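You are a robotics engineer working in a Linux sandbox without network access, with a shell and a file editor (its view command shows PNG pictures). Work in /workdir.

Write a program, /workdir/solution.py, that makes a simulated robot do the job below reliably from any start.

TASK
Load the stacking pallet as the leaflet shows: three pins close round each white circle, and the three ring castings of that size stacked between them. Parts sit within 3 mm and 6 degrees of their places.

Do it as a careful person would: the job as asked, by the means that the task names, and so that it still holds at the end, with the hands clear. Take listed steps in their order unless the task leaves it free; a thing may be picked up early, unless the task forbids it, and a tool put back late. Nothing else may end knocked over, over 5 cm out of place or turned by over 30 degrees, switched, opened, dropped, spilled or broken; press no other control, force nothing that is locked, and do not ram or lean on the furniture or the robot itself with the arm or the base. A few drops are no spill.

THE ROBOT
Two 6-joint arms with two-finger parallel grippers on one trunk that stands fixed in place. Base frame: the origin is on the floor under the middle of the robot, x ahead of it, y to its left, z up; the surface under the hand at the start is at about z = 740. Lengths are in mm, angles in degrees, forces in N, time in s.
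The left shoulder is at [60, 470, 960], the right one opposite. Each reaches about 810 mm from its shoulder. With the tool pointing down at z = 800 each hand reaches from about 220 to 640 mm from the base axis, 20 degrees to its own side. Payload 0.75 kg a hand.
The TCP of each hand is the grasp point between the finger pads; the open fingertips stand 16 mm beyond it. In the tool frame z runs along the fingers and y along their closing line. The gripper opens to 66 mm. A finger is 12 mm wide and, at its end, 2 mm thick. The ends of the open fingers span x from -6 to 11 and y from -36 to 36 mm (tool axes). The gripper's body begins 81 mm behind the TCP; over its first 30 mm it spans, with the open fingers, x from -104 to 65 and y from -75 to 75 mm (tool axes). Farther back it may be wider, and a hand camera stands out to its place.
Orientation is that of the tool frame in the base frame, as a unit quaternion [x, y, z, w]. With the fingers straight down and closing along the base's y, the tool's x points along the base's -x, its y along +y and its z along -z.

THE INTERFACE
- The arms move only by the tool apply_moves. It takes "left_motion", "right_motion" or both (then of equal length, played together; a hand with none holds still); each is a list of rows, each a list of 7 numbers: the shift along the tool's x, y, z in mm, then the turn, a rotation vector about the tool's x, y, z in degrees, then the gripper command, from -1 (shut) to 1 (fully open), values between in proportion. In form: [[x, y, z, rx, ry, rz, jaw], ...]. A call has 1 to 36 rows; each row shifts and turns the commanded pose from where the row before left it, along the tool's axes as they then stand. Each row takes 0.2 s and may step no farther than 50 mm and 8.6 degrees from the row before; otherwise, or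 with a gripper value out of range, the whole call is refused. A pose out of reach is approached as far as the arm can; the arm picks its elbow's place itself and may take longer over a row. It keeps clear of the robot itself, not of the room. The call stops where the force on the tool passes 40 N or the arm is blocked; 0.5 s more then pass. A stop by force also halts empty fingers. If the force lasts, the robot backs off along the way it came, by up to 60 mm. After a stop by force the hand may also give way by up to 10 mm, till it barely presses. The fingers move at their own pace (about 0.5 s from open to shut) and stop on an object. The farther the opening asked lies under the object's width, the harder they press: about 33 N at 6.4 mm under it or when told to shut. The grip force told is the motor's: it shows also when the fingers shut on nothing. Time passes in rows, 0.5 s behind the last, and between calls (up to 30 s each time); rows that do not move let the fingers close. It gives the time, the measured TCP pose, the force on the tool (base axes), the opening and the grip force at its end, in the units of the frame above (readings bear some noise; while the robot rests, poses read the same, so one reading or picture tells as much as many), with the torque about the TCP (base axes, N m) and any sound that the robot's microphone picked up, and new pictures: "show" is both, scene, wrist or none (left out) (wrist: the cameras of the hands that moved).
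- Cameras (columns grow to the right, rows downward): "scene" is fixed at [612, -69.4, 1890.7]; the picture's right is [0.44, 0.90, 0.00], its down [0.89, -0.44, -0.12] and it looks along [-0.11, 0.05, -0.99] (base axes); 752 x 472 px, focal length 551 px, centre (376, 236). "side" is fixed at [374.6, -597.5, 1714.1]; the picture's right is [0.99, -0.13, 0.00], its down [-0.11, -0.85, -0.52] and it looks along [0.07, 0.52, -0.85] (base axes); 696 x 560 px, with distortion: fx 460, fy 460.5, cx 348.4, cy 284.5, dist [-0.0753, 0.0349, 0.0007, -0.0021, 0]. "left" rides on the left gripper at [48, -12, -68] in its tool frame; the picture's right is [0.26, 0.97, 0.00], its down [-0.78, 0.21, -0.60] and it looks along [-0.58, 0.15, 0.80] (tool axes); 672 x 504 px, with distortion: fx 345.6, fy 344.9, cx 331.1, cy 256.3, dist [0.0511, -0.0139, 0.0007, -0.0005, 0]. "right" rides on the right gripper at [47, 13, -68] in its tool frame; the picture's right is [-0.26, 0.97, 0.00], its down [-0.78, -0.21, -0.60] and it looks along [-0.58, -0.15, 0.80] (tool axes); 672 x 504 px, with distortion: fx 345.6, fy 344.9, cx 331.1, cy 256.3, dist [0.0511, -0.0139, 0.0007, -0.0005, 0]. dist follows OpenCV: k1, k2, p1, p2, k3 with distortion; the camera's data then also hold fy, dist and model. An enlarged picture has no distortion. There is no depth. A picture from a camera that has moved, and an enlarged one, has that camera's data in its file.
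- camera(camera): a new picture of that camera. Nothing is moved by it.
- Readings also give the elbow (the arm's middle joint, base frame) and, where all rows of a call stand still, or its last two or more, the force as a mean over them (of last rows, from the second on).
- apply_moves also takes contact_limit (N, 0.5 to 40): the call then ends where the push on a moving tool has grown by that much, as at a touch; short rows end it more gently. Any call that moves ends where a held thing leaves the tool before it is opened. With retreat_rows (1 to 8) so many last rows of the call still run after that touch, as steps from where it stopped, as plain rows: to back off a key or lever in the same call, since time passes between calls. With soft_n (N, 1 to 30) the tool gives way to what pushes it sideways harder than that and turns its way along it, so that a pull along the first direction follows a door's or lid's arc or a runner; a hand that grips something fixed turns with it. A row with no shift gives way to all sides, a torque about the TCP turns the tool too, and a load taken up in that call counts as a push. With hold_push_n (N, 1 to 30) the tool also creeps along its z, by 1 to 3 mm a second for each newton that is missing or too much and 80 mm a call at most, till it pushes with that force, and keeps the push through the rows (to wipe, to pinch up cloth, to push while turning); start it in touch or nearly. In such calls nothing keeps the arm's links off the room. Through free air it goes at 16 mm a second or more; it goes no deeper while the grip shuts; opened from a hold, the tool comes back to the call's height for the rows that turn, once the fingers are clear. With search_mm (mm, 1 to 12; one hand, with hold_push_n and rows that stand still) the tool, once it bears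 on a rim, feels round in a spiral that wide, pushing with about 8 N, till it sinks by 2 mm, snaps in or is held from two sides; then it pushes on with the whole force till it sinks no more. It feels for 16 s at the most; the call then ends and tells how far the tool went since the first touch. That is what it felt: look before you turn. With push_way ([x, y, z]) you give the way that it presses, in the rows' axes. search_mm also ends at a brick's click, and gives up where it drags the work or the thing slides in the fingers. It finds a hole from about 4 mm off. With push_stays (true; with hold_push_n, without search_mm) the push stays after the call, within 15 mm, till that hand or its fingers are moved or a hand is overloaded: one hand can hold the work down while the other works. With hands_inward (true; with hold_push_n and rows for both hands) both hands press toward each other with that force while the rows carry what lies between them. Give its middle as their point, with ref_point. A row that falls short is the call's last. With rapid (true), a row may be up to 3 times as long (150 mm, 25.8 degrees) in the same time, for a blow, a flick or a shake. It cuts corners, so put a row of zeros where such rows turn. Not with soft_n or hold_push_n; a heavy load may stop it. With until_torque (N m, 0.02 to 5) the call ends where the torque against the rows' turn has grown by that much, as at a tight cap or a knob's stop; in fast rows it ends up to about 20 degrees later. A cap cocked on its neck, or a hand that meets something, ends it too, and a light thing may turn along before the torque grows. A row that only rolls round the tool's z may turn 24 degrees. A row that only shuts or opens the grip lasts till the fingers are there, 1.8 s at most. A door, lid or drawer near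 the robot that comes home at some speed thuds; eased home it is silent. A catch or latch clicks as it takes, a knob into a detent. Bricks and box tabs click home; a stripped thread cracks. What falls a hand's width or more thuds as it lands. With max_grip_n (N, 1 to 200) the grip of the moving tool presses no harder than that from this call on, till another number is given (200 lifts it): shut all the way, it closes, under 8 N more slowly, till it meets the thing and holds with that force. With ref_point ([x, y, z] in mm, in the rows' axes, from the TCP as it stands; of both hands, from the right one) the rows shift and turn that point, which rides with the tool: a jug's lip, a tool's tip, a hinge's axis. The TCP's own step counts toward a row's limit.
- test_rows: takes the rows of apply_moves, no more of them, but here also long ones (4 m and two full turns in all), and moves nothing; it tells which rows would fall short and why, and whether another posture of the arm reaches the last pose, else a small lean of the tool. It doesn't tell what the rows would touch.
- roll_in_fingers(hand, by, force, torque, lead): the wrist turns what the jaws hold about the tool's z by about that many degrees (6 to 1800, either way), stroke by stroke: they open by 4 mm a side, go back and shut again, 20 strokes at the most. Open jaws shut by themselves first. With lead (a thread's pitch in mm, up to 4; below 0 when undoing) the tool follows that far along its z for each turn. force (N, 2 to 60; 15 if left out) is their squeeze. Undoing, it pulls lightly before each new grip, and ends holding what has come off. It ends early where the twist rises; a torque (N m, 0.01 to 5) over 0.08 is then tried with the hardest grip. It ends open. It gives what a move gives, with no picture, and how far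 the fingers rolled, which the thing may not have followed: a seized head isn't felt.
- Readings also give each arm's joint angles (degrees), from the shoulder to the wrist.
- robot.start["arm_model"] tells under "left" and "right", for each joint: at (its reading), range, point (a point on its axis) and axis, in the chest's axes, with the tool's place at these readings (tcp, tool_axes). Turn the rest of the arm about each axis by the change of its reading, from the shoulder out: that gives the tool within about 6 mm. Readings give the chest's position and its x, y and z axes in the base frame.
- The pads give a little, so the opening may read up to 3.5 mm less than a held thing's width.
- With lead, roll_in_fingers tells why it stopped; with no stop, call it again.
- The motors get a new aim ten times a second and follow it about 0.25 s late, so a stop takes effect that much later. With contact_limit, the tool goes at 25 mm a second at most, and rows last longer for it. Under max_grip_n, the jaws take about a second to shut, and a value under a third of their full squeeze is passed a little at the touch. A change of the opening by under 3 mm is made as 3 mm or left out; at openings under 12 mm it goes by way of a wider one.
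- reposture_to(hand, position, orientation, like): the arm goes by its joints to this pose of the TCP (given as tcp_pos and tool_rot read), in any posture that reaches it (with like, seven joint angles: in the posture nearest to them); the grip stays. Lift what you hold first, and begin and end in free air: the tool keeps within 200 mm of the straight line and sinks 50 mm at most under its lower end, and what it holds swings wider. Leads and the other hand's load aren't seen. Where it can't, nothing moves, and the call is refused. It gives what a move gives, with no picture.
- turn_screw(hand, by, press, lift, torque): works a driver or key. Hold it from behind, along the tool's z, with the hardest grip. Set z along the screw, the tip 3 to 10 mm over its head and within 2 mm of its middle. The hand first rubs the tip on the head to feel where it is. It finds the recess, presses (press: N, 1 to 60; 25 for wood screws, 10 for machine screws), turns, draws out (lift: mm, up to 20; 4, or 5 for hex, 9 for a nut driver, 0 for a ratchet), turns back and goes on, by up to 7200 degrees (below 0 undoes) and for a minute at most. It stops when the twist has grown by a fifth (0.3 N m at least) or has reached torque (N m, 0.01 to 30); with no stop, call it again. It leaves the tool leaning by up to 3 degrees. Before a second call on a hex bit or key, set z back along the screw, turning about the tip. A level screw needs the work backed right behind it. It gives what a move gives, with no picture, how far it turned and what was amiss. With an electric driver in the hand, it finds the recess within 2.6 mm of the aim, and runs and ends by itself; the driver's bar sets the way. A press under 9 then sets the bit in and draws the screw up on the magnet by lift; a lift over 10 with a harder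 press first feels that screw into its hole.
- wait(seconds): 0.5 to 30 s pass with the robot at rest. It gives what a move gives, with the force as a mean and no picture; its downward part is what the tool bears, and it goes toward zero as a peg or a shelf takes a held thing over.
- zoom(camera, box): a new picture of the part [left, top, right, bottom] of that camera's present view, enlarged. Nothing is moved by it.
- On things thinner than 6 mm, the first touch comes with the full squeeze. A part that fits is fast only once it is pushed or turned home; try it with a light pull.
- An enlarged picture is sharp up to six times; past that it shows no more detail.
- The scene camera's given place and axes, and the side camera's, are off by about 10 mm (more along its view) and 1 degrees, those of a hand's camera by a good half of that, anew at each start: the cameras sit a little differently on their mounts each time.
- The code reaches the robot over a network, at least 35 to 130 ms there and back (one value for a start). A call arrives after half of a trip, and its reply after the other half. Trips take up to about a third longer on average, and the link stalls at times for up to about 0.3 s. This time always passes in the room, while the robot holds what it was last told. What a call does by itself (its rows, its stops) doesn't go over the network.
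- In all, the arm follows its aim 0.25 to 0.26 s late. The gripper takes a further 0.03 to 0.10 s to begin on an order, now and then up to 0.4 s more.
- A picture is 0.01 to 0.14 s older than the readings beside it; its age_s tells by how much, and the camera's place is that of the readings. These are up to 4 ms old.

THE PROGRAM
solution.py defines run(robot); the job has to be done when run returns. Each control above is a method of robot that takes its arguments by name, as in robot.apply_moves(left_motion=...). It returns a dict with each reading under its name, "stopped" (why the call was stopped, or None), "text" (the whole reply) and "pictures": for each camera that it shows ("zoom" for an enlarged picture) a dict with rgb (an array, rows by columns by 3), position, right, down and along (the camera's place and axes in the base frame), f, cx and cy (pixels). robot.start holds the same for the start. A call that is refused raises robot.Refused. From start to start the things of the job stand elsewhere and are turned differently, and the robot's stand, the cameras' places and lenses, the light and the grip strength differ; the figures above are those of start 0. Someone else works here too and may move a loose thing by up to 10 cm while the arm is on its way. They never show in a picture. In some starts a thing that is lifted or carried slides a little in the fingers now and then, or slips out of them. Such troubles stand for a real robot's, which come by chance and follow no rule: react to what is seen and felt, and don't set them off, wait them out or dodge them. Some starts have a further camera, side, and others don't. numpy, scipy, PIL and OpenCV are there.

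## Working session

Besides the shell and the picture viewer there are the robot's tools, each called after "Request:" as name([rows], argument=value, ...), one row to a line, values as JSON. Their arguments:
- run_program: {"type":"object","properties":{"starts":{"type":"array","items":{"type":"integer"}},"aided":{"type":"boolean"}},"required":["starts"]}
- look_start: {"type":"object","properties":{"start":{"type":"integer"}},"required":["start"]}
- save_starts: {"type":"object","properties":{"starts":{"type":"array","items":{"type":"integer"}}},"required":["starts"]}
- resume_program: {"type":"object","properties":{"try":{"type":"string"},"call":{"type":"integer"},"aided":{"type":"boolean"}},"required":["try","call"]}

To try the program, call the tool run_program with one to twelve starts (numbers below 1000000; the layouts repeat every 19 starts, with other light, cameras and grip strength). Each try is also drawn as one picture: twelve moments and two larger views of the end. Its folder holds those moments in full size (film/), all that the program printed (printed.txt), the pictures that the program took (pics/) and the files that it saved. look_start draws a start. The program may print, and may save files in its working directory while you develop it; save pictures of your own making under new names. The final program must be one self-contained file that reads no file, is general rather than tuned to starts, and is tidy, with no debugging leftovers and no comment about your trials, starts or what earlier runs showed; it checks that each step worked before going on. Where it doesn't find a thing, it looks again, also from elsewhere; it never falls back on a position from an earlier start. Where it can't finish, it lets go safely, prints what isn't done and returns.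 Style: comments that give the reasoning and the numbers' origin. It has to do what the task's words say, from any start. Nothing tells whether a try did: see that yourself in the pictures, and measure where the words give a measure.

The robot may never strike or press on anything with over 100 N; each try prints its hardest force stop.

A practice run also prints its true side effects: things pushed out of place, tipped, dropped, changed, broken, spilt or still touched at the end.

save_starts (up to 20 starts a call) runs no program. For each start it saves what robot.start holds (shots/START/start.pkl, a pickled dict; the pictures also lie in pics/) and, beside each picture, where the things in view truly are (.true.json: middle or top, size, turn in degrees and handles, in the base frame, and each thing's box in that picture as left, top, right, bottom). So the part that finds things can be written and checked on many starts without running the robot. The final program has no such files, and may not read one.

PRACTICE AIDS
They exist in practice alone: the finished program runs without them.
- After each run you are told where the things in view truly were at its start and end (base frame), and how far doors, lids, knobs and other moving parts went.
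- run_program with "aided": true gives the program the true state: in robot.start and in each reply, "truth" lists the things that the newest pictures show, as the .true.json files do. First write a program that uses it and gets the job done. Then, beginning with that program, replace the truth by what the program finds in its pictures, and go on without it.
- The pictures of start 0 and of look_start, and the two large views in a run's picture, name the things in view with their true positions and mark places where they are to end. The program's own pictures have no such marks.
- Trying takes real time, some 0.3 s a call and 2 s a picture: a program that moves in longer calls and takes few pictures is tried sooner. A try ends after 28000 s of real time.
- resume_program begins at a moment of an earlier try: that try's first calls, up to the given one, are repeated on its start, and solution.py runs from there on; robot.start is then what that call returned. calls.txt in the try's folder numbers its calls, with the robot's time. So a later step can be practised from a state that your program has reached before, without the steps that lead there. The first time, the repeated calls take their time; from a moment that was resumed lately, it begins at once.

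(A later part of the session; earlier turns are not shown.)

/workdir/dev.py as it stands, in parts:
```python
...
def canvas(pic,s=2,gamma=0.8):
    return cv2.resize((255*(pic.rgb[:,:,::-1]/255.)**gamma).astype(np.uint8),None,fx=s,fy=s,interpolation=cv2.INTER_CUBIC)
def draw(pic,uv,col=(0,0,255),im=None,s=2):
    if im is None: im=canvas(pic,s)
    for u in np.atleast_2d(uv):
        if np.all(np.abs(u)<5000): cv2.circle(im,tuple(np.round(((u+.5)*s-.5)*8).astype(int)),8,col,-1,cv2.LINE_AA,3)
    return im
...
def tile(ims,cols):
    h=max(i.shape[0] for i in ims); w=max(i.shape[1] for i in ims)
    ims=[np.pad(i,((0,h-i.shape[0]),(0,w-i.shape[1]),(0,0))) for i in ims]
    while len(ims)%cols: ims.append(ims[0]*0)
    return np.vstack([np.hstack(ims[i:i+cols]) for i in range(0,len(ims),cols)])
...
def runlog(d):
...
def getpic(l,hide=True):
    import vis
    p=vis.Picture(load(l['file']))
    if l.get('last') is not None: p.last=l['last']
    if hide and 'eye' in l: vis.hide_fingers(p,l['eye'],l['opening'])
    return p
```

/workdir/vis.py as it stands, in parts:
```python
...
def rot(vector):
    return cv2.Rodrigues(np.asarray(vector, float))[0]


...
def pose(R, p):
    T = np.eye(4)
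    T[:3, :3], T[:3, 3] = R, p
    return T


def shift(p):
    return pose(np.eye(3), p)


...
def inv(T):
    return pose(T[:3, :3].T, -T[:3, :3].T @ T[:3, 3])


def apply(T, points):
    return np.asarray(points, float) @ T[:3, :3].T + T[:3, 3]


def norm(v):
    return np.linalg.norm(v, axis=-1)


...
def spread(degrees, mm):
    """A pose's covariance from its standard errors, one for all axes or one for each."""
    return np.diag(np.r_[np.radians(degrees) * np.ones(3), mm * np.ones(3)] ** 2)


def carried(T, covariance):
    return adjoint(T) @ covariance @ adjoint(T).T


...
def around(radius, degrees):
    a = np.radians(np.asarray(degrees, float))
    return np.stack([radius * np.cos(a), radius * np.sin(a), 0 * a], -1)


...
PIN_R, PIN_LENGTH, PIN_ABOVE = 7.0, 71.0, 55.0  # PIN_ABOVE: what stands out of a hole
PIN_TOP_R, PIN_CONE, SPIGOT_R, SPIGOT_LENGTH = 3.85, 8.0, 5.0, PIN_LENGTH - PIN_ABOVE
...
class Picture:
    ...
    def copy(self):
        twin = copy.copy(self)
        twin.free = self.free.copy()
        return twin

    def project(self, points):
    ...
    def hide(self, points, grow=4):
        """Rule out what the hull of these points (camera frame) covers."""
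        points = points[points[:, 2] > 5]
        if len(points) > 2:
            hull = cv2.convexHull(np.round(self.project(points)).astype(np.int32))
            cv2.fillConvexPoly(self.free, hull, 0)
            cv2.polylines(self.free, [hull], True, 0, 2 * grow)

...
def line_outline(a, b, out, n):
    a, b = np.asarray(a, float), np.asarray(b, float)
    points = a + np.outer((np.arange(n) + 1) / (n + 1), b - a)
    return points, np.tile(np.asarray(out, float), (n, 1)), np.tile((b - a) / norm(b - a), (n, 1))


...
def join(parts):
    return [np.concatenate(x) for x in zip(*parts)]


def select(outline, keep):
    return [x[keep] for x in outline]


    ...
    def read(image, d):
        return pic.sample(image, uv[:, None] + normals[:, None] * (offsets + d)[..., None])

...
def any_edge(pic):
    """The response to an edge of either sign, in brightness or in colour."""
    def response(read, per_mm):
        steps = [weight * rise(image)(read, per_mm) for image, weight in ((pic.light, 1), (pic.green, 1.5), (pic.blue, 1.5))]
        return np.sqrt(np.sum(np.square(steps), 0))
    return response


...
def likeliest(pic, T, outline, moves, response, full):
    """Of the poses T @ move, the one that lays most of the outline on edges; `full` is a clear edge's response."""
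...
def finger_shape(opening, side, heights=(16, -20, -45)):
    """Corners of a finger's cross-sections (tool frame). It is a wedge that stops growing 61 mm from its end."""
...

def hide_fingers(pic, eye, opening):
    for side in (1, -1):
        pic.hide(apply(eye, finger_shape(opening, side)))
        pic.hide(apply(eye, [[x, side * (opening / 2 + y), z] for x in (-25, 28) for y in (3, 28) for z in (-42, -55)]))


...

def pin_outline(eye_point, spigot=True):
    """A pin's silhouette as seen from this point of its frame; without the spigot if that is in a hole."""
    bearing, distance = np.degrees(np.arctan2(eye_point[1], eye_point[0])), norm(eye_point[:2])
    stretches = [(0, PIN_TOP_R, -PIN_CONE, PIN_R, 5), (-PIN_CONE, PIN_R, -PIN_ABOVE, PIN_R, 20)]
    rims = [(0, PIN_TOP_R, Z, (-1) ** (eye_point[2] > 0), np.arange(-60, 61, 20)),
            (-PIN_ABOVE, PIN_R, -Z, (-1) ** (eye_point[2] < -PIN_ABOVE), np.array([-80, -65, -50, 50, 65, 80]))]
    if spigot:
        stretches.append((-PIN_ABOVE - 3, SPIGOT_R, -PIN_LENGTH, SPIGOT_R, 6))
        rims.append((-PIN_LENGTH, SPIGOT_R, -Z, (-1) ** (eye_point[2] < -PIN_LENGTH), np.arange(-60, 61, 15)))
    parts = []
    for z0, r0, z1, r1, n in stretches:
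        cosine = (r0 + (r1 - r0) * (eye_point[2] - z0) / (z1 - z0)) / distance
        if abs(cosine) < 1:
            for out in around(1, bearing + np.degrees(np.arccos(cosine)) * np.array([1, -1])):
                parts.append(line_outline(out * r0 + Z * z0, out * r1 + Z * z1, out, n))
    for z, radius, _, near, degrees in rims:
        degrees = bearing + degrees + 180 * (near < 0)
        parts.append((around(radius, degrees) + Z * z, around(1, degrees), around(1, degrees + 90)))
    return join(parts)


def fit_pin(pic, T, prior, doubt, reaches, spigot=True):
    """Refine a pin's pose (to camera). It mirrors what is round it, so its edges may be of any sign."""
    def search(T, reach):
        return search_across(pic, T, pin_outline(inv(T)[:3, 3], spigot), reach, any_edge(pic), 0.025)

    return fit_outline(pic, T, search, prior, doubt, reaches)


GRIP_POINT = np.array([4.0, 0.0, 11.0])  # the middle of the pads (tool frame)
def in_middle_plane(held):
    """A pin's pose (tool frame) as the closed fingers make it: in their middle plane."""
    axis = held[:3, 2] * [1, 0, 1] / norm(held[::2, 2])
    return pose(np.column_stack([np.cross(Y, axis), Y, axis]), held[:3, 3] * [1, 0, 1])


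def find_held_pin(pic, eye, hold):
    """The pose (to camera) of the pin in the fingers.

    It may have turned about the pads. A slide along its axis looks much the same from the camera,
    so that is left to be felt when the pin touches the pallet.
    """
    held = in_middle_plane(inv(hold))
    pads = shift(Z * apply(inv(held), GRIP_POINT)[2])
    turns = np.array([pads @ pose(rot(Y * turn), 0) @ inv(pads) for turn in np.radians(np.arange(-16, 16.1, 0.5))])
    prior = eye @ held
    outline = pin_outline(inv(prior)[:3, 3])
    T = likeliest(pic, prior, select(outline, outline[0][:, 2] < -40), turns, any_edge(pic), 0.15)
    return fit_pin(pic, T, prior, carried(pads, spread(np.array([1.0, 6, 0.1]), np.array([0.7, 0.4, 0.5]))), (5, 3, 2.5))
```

View /workdir/v/a.png

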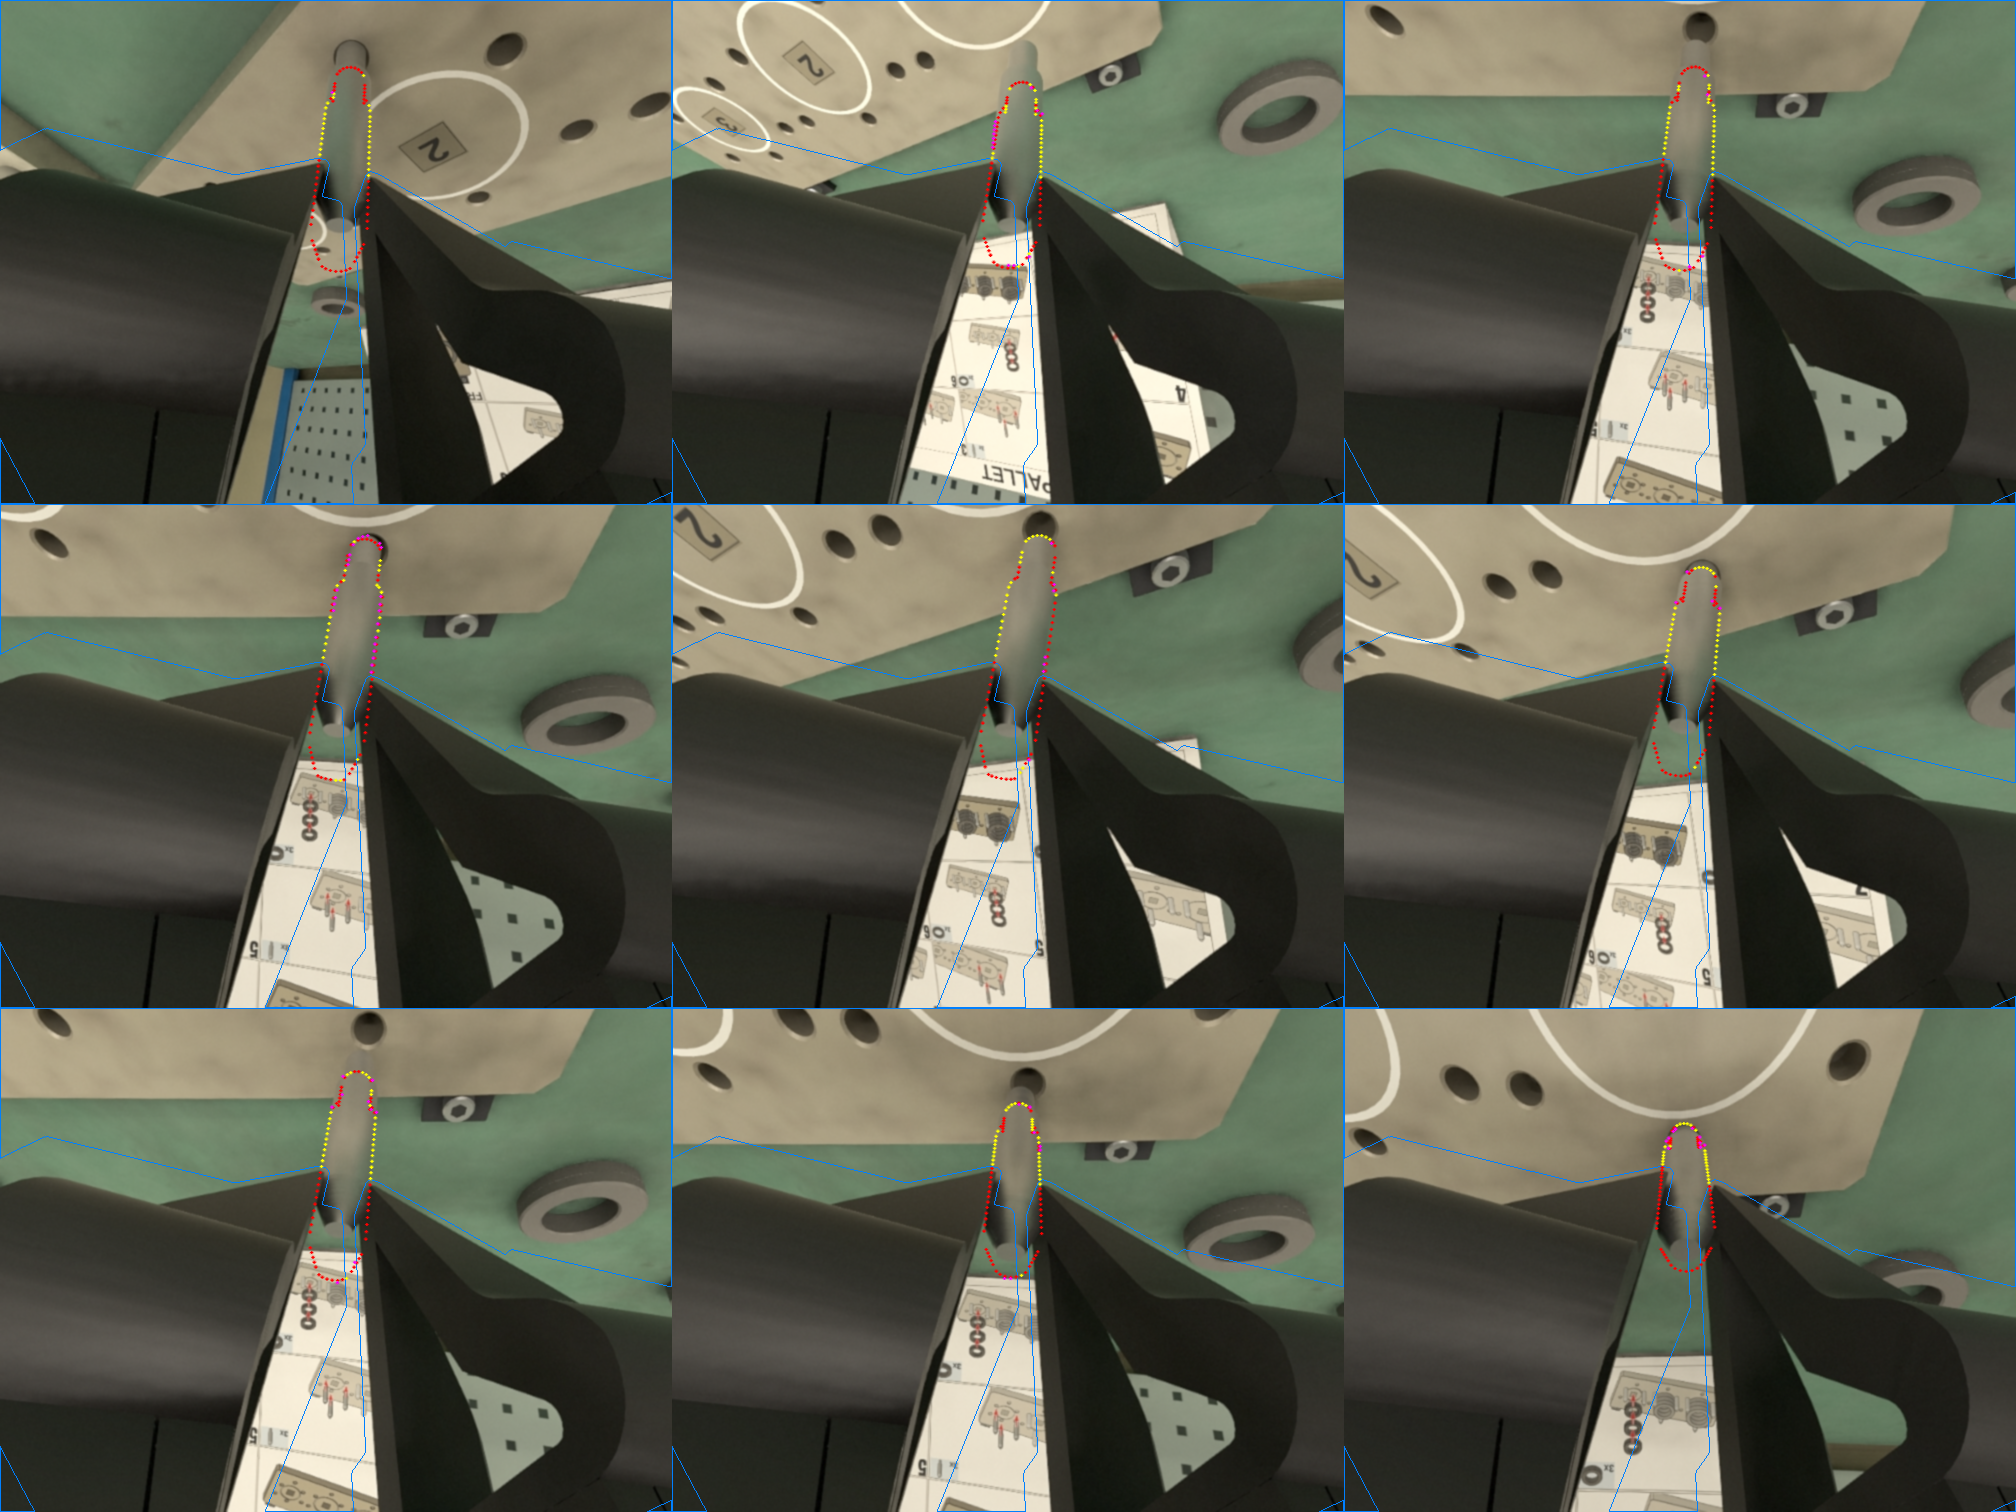

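```bash
cd /workdir && cat > t9.py <<'E'
from dev import *; from vis import *
ims=[]
for d,want in (('runs/018_start10',None),('runs/018_start5',None),('runs/018_start3',None)):
    seen=set()
    for l in runlog(d):
        if l['tag']=='held' and l['part']=='pin':
            t=np.degrees(np.arccos(-l['hold'][2,2])); T,m,r=l['last']; sh=np.sum((m[3]>0)&(np.abs(r)<1.2))
            key=(l['arm'],int(t/9),sh<34)
            if key in seen: continue
            seen.add(key); p=getpic(l)
            c=p.project(apply(l['eye'],[4,0,11])).astype(int)
            im=canvas(p,2,0.7); o=pin_outline(inv(l['eye']@inv(l['hold']))[:3,3])
            draw(p,p.project(apply(l['eye']@inv(l['hold']),o[0][::2])),(0,0,255),im,2)
            im=np.pad(im,((200,200),(0,0),(0,0)))[2*c[1]-190:2*c[1]+450,2*c[0]-110:2*c[0]+110].copy()
            cv2.putText(im,'%s%.0f %d'%(l['arm'][0],t,sh),(5,630),0,0.8,(0,255,255),2); ims.append(im)
print(len(ims)); cv2.imwrite('v/a.png',tile(ims[:18],9))
E
python3 t9.py
```

```text
20
```

View /workdir/v/a.png

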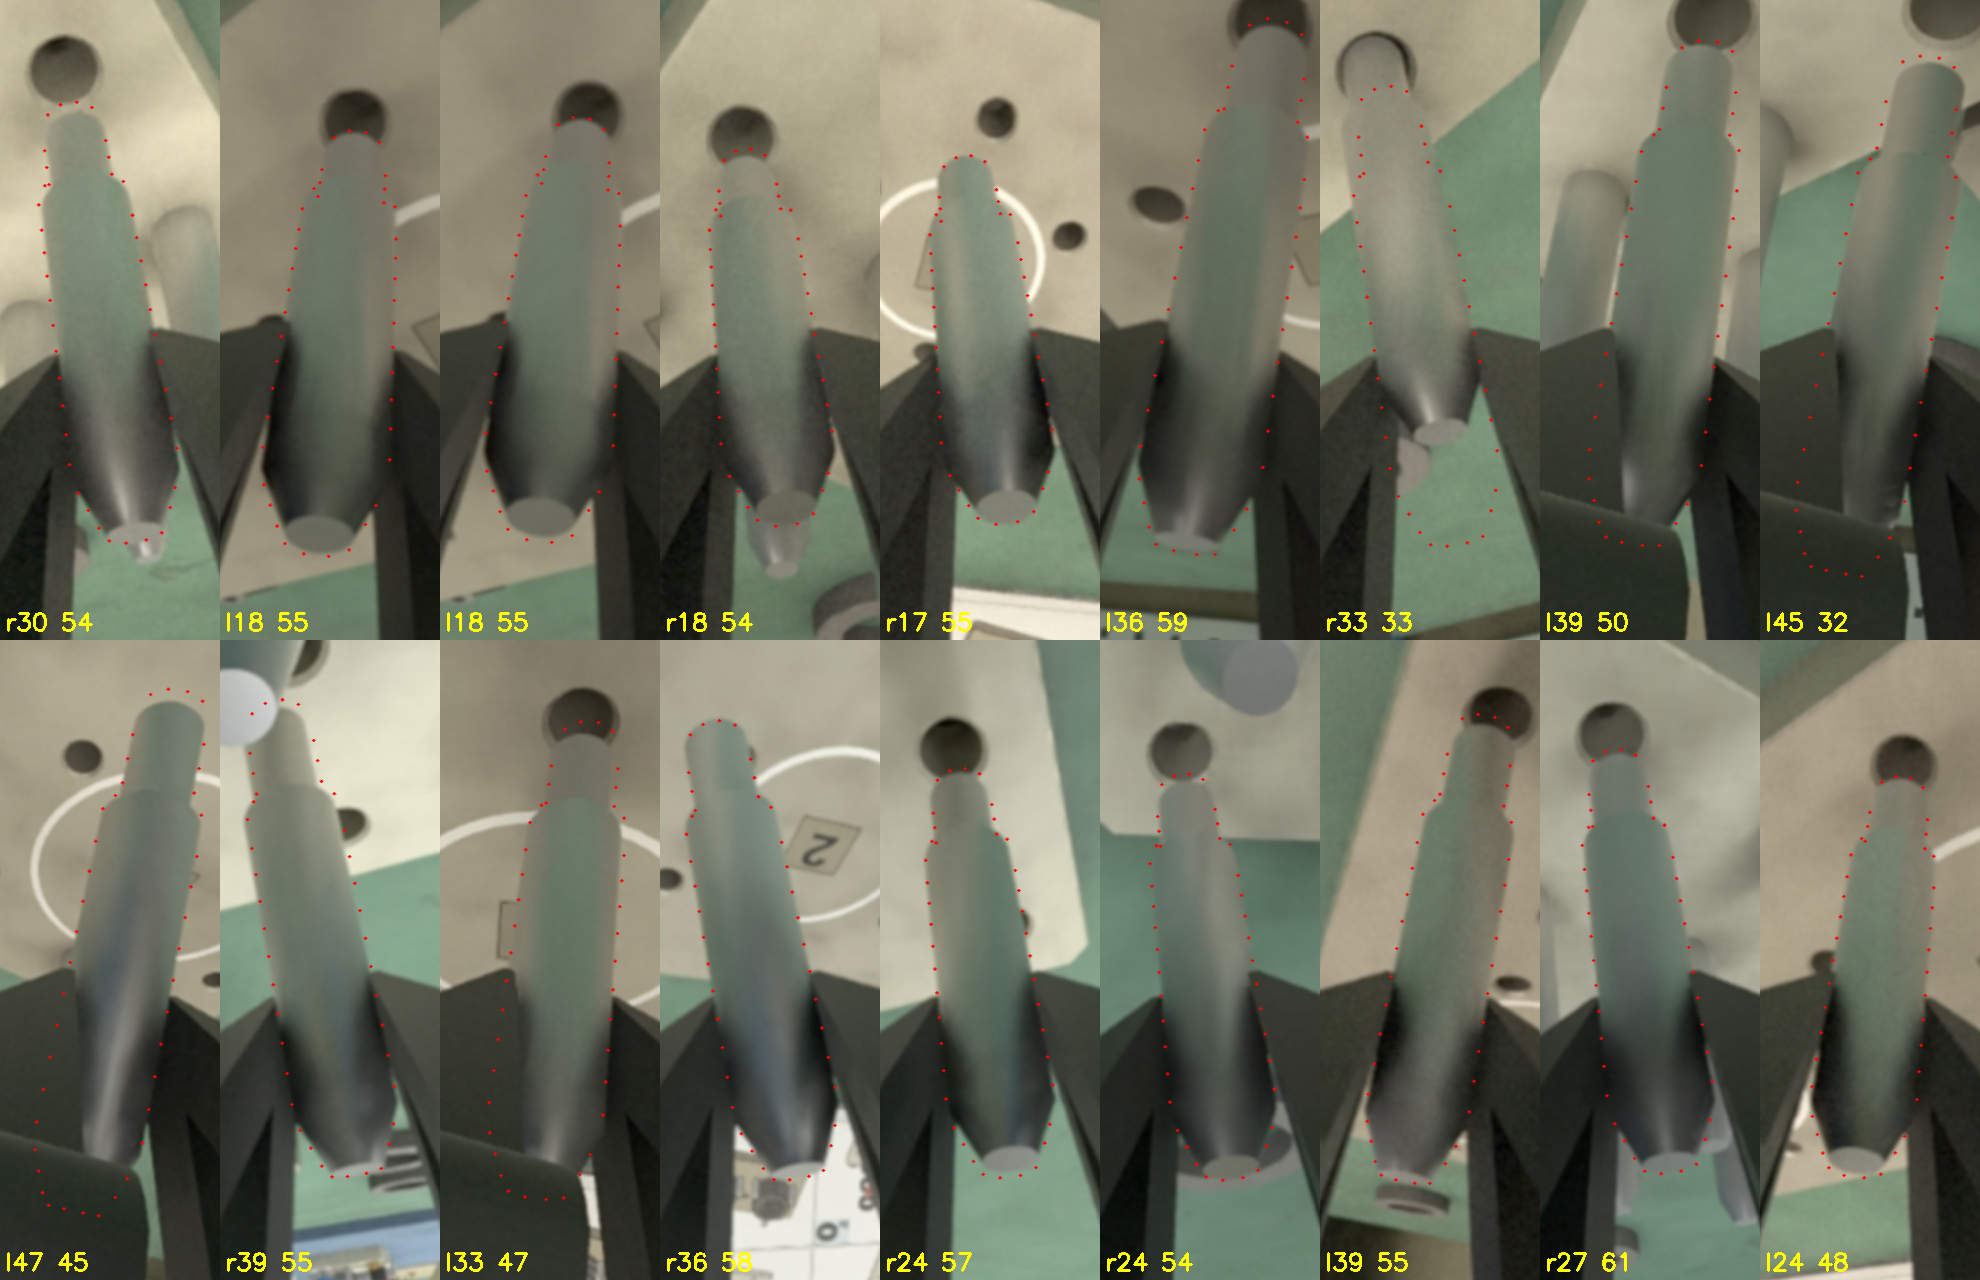

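```bash
cd /workdir && python3 - <<'E'
s=open('vis.py').read()
s=s.replace('''def hide_fingers(pic, eye, opening):
    for side in (1, -1):
        pic.hide(apply(eye, finger_shape(opening, side)))
''','''def hide_fingers(pic, eye, opening, sides=(1, -1)):
    for side in sides:
        pic.hide(apply(eye, finger_shape(opening, side)))
''')
a=s.index('def pin_outline'); b=s.index('def fit_pin')
s=s[:a]+'''def pin_outline(eye_point, spigot=True):
    """A pin's silhouette and top face as seen from this point of its frame; without the spigot if that is in a hole."""
    bearing, distance = np.degrees(np.arctan2(eye_point[1], eye_point[0])), norm(eye_point[:2])
    stretches = [(0, PIN_TOP_R, -PIN_CONE, PIN_R, 5), (-PIN_CONE, PIN_R, -PIN_ABOVE, PIN_R, 20)]
    # Rims: height, radius, and the bearings from the camera's that show.
    top = np.arange(-60, 61, 20)
    rims = [(0, PIN_TOP_R, np.r_[top, top + 180] if eye_point[2] > 0.2 * distance else top),
            (-PIN_ABOVE, PIN_R, np.array([-80, -65, -50, 50, 65, 80]) + 180 * (eye_point[2] < -PIN_ABOVE))]
    if spigot:
        stretches.append((-PIN_ABOVE - 3, SPIGOT_R, -PIN_LENGTH, SPIGOT_R, 6))
        rims.append((-PIN_LENGTH, SPIGOT_R, np.arange(-60, 61, 15) + 180 * (eye_point[2] < -PIN_LENGTH)))
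    parts = []
    for z0, r0, z1, r1, n in stretches:
        cosine = (r0 + (r1 - r0) * (eye_point[2] - z0) / (z1 - z0)) / distance
        if abs(cosine) < 1:
            for out in around(1, bearing + np.degrees(np.arccos(cosine)) * np.array([1, -1])):
                parts.append(line_outline(out * r0 + Z * z0, out * r1 + Z * z1, out, n))
    for z, radius, degrees in rims:
        parts.append((around(radius, bearing + degrees) + Z * z, around(1, bearing + degrees), around(1, bearing + degrees + 90)))
    return join(parts)


'''+s[b:]
a=s.index('def find_held_pin')
s=s[:a]+'''def find_held_pin(pic, eye, hold):
    """The pose (to camera) of the pin in the fingers. It may have turned about the pads, or slid along its axis."""
    # Only the finger on the camera's side can be in front of the pin. Its top, which tells a slide from a turn, shows between them.
    pic = pic.copy()
    pic.free[:] = 1
    hide_fingers(pic, eye, 2 * PIN_R + 1, [np.sign(inv(eye)[1, 3])])
    held = in_middle_plane(inv(hold))
    depth = apply(inv(held), GRIP_POINT)[2]
    pads = shift(Z * depth)
    moves = np.array([pads @ pose(rot(Y * turn), 0) @ shift(Z * slid) @ inv(pads)
                      for turn in np.radians(np.arange(-20, 20.1)) for slid in np.arange(depth + 2, 4, 0.75) - 0.0])
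    prior = eye @ held
    outline = pin_outline(inv(prior)[:3, 3])
    ends = select(outline, (outline[0][:, 2] < -45) | (outline[0][:, 2] > -PIN_CONE))
    doubt = carried(pads, spread(np.array([1.0, 4, 0.1]), np.array([0.7, 0.4, 1.5])))
    same, moved = (fit_pin(pic, T, T, doubt, (5, 3, 2.5)) for T in (prior, likeliest(pic, prior, ends, moves, any_edge(pic), 0.15)))
    find_held_pin.both = same, moved, pic  # DEV
    return moved if moved.hits > same.hits + 5 else same
'''
open('vis.py','w').write(s)
E
cat > t10.py <<'E'
from dev import *; from vis import *; import sys
def desc(held,T):
    # turn, slide, lateral at spigot
    d=inv(held)@T; a=apply(inv(held),GRIP_POINT); b=apply(inv(T),GRIP_POINT)
    return '%5.1f %5.1f'%(np.degrees(np.arctan2(d[0,2],d[2,2])),b[2]-a[2])
allr=[]
for d in sys.argv[1:]:
    last=None; k=0
    for l in runlog(d):
        if l['tag']in('block','pin'): last=None
        if l['tag']=='held' and l['part']=='pin':
            first=last is None
            if first: last=l['hold']; base=in_middle_plane(inv(last))
            p=getpic(l); f=find_held_pin(p,l['eye'],last); s,m,_=find_held_pin.both
            T=inv(l['eye'])@f.pose
            t=np.degrees(np.arccos(-l['hold'][2,2]))
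            print(('\n%s %3d %s%2.0f '%(d[5:],k,l['arm'][0],t) if first else '')+'| %d/%d %.2f%s %s'%(s.hits,m.hits,f.share,'*' if f is m else ' ',desc(base,T)),end='')
            if f.share>0.5: last=inv(f.pose)@l['eye']
            k+=1
E
python3 t10.py runs/018_start17 runs/018_start10 > /tmp/o1 & python3 t10.py runs/018_start5 runs/017_start1 > /tmp/o2; wait; cat /tmp/o1 /tmp/o2
```

```text
018_start17   0 r24 | 62/65 0.77   -0.9   0.2| 66/69 0.80   -0.5   0.6| 70/70 0.83    0.0   0.8
018_start17   3 l27 | 18/58 0.69*  -5.1  18.0| 62/61 0.76   -5.3  17.2| 61/30 0.76   -4.5  15.8| 49/54 0.61   -2.2  15.2| 67/44 0.83   -0.7  15.3| 54/58 0.68   -1.5  14.8| 52/66 0.86*  -2.0  13.0| 34/35 0.44   -2.7  12.5| 29/48 0.57*  -9.6  18.8| 18/37 0.49* -23.5  16.9| 13/44 0.61* -28.6  13.9| 43/42 0.61  -28.3  13.7
018_start17  15 l24 | 61/61 0.88   -0.5   0.1| 58/57 0.84   -0.6  -0.3| 59/59 0.86   -0.6  -0.3
018_start17  18 r24 | 71/62 0.85   -0.4   0.3| 75/75 0.89   -0.1   0.6| 73/73 0.87    0.1   0.7
018_start17  21 l27 | 29/58 0.67*  -5.3  16.1
018_start17  22 r24 | 65/62 0.79   -0.5  -0.3| 68/68 0.80    0.2   0.3| 69/69 0.82    0.7   0.5
018_start17  25 l27 | 64/46 0.91   -0.3   0.7| 64/65 0.91   -0.6   0.8| 62/62 0.89   -0.6   1.0
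018_start17  28 r39 | 65/64 0.83   -0.5   0.7| 68/68 0.87   -0.8   0.8| 64/61 0.82   -0.8   0.8
018_start17  31 r36 | 73/74 0.86   -0.5   0.7| 66/64 0.79   -0.3   0.9| 67/67 0.80   -0.3   0.9
018_start17  34 r33 | 66/66 0.79   -0.5   0.4| 71/70 0.85   -0.2   0.7| 73/72 0.86   -0.1   0.7
018_start17  37 r24 | 67/66 0.81   -0.0   0.1| 61/61 0.73    0.3   0.7| 63/64 0.75    1.0   0.7
018_start17  40 r24 | 72/72 0.86    0.1   0.6| 61/62 0.73    0.0   0.4| 69/66 0.83   -0.1   1.7
018_start10   0 r30 | 60/67 0.81*  -1.1  -0.2| 69/68 0.81   -0.6   0.3| 72/73 0.85   -0.5   0.5
018_start10   3 l18 | 64/65 0.76   -0.2   0.7| 64/64 0.76   -0.7   0.5| 70/70 0.83    0.2   0.6
018_start10   6 r33 | 60/66 0.80*  -1.4   0.2| 66/67 0.78   -1.0   1.3| 74/73 0.87   -0.5   1.4
018_start10   9 l18 | 66/66 0.78   -0.1   1.1| 72/70 0.85   -0.1   2.7| 64/65 0.75   -0.3   3.0
018_start10  12 r33 | 70/68 0.83   -1.3  -0.1| 71/71 0.84   -1.1   0.5| 74/74 0.87   -0.2   0.5
018_start10  15 l18 | 69/69 0.81   -0.5   1.0| 68/68 0.80   -0.7   1.0| 65/66 0.76   -0.5   1.0
018_start10  18 r18 | 65/66 0.77   -0.9   0.6| 65/65 0.77   -0.7   1.1| 67/66 0.80   -0.1   1.5
018_start10  21 l36 | 73/73 0.86   -0.6   0.5| 74/75 0.87   -0.9   0.6| 79/79 0.93   -0.7   0.6
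018_start10  24 r33 | 71/69 0.85   -1.1   0.0| 66/66 0.78   -0.9   0.4| 71/72 0.84   -0.3   0.4
018_start10  27 l18 | 64/64 0.76   -1.0   0.9| 68/67 0.82   -1.2   1.1| 61/62 0.73   -1.1   1.1
018_start10  30 r33 | 39/77 0.88*  -1.1  14.6| 79/78 0.90   -1.3  15.1| 78/77 0.89   -0.8  15.2| 48/56 0.64*  -3.5  14.8| 53/69 0.79*   0.6  11.7
018_start10  35 r30 | 71/71 0.85    0.5   0.7| 68/67 0.80    0.2   0.9| 72/73 0.86    0.5   0.8
018_start10  38 r27 | 63/60 0.76   -0.9   0.1| 63/63 0.76   -0.7   0.7| 67/64 0.79    0.1   0.7
018_start10  41 r12 | 63/59 0.78    0.5   0.3| 67/66 0.83    0.6   0.7| 27/75 0.87*  21.1   1.9
018_start5   0 l39 | 58/57 1.00   -1.8   1.0| 57/57 0.98   -2.1   0.7| 54/55 0.93   -2.0   0.9
018_start5   3 l42 | 51/51 0.94   -1.8   0.1| 53/53 0.98   -1.8  -0.1| 53/53 0.98   -2.0   0.1
018_start5   6 l45 | 43/42 0.83   -0.1  -0.7| 52/48 0.98   -1.5   0.5| 52/48 0.98   -1.7   0.7
018_start5   9 r39 | 68/68 0.82   -0.6  -0.0| 61/61 0.73   -0.3   0.2| 71/69 0.84   -0.2   0.2
018_start5  12 l42 | 49/50 0.91   -2.9   1.1| 53/53 0.98   -3.4   1.3| 51/51 0.94   -3.3   1.2
018_start5  15 r39 | 59/66 0.80*  -0.9   0.4| 68/68 0.81   -0.7   0.6| 71/70 0.84   -0.5   0.7
018_start5  18 l33 | 52/52 0.95   -2.8   0.5| 51/52 0.93   -3.5   0.8| 49/49 0.89   -3.3   0.7
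018_start5  21 r36 | 77/72 0.92   -0.2   0.4| 73/73 0.87   -0.0   0.5| 70/56 0.83    0.1   0.5| 54/46 0.65    3.3   0.9| 64/65 0.83    5.1   0.8| 59/60 0.77    4.7   1.0| 64/66 0.83    4.9   0.9
018_start5  28 r36 | 69/74 0.83   -1.8   0.3| 69/73 0.83   -1.5   0.4| 67/73 0.88*  -0.2  -0.5
018_start5  31 r33 | 70/71 0.83   -0.5   0.2| 63/65 0.75    0.0   0.4| 69/65 0.82    0.4   0.6
018_start5  34 r24 | 65/65 0.77   -0.6   1.2| 61/61 0.73   -0.3   1.4| 76/74 0.92    0.3   1.6
017_start1   0 r24 | 49/49 0.88   -0.9   0.9| 49/51 0.88   -1.3   1.6| 51/52 0.91   -1.3   1.9
017_start1   3 l27 | 63/61 0.82   -1.4   0.2| 63/63 0.82   -1.8   0.3| 68/68 0.88   -1.5   0.2
017_start1   6 r24 | 46/33 0.82   -1.0   0.3| 52/53 0.91   -1.4   1.1| 54/52 0.95   -1.5   1.9
017_start1   9 l27 | 69/68 0.86   -0.8   0.6| 71/68 0.89   -1.0   0.8| 69/69 0.85   -0.7   0.9
017_start1  12 r39 | 42/55 0.98*  -2.0  -1.2| 53/53 0.95   -2.0  -0.4| 51/48 0.91   -2.1   0.0
017_start1  15 r36 | 52/44 0.90   -1.7   0.5| 58/53 1.00   -1.6   0.7| 56/54 0.97   -1.8   0.8
017_start1  18 r36 | 53/42 0.93   -1.2   0.5| 55/56 0.96   -1.4   1.0| 56/56 0.98   -1.0   0.9
017_start1  21 r24 | 52/39 0.93    0.0  -0.4| 51/42 0.91   -0.2   0.2| 52/52 0.93    0.1   0.5
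017_start1  24 r24 | 51/53 0.93   -1.4   0.3| 52/53 0.95   -1.3   0.1| 53/26 0.95   -1.6   0.7
017_start1  27 r18 | 50/50 0.86   -0.7  -0.1| 52/52 0.90   -0.8   0.6| 52/23 0.90   -0.7   0.6
017_start1  30 r 6 | 47/41 0.85   -0.6   0.9| 46/48 0.84   -0.8   0.8| 46/34 0.81   -1.0   1.9
```

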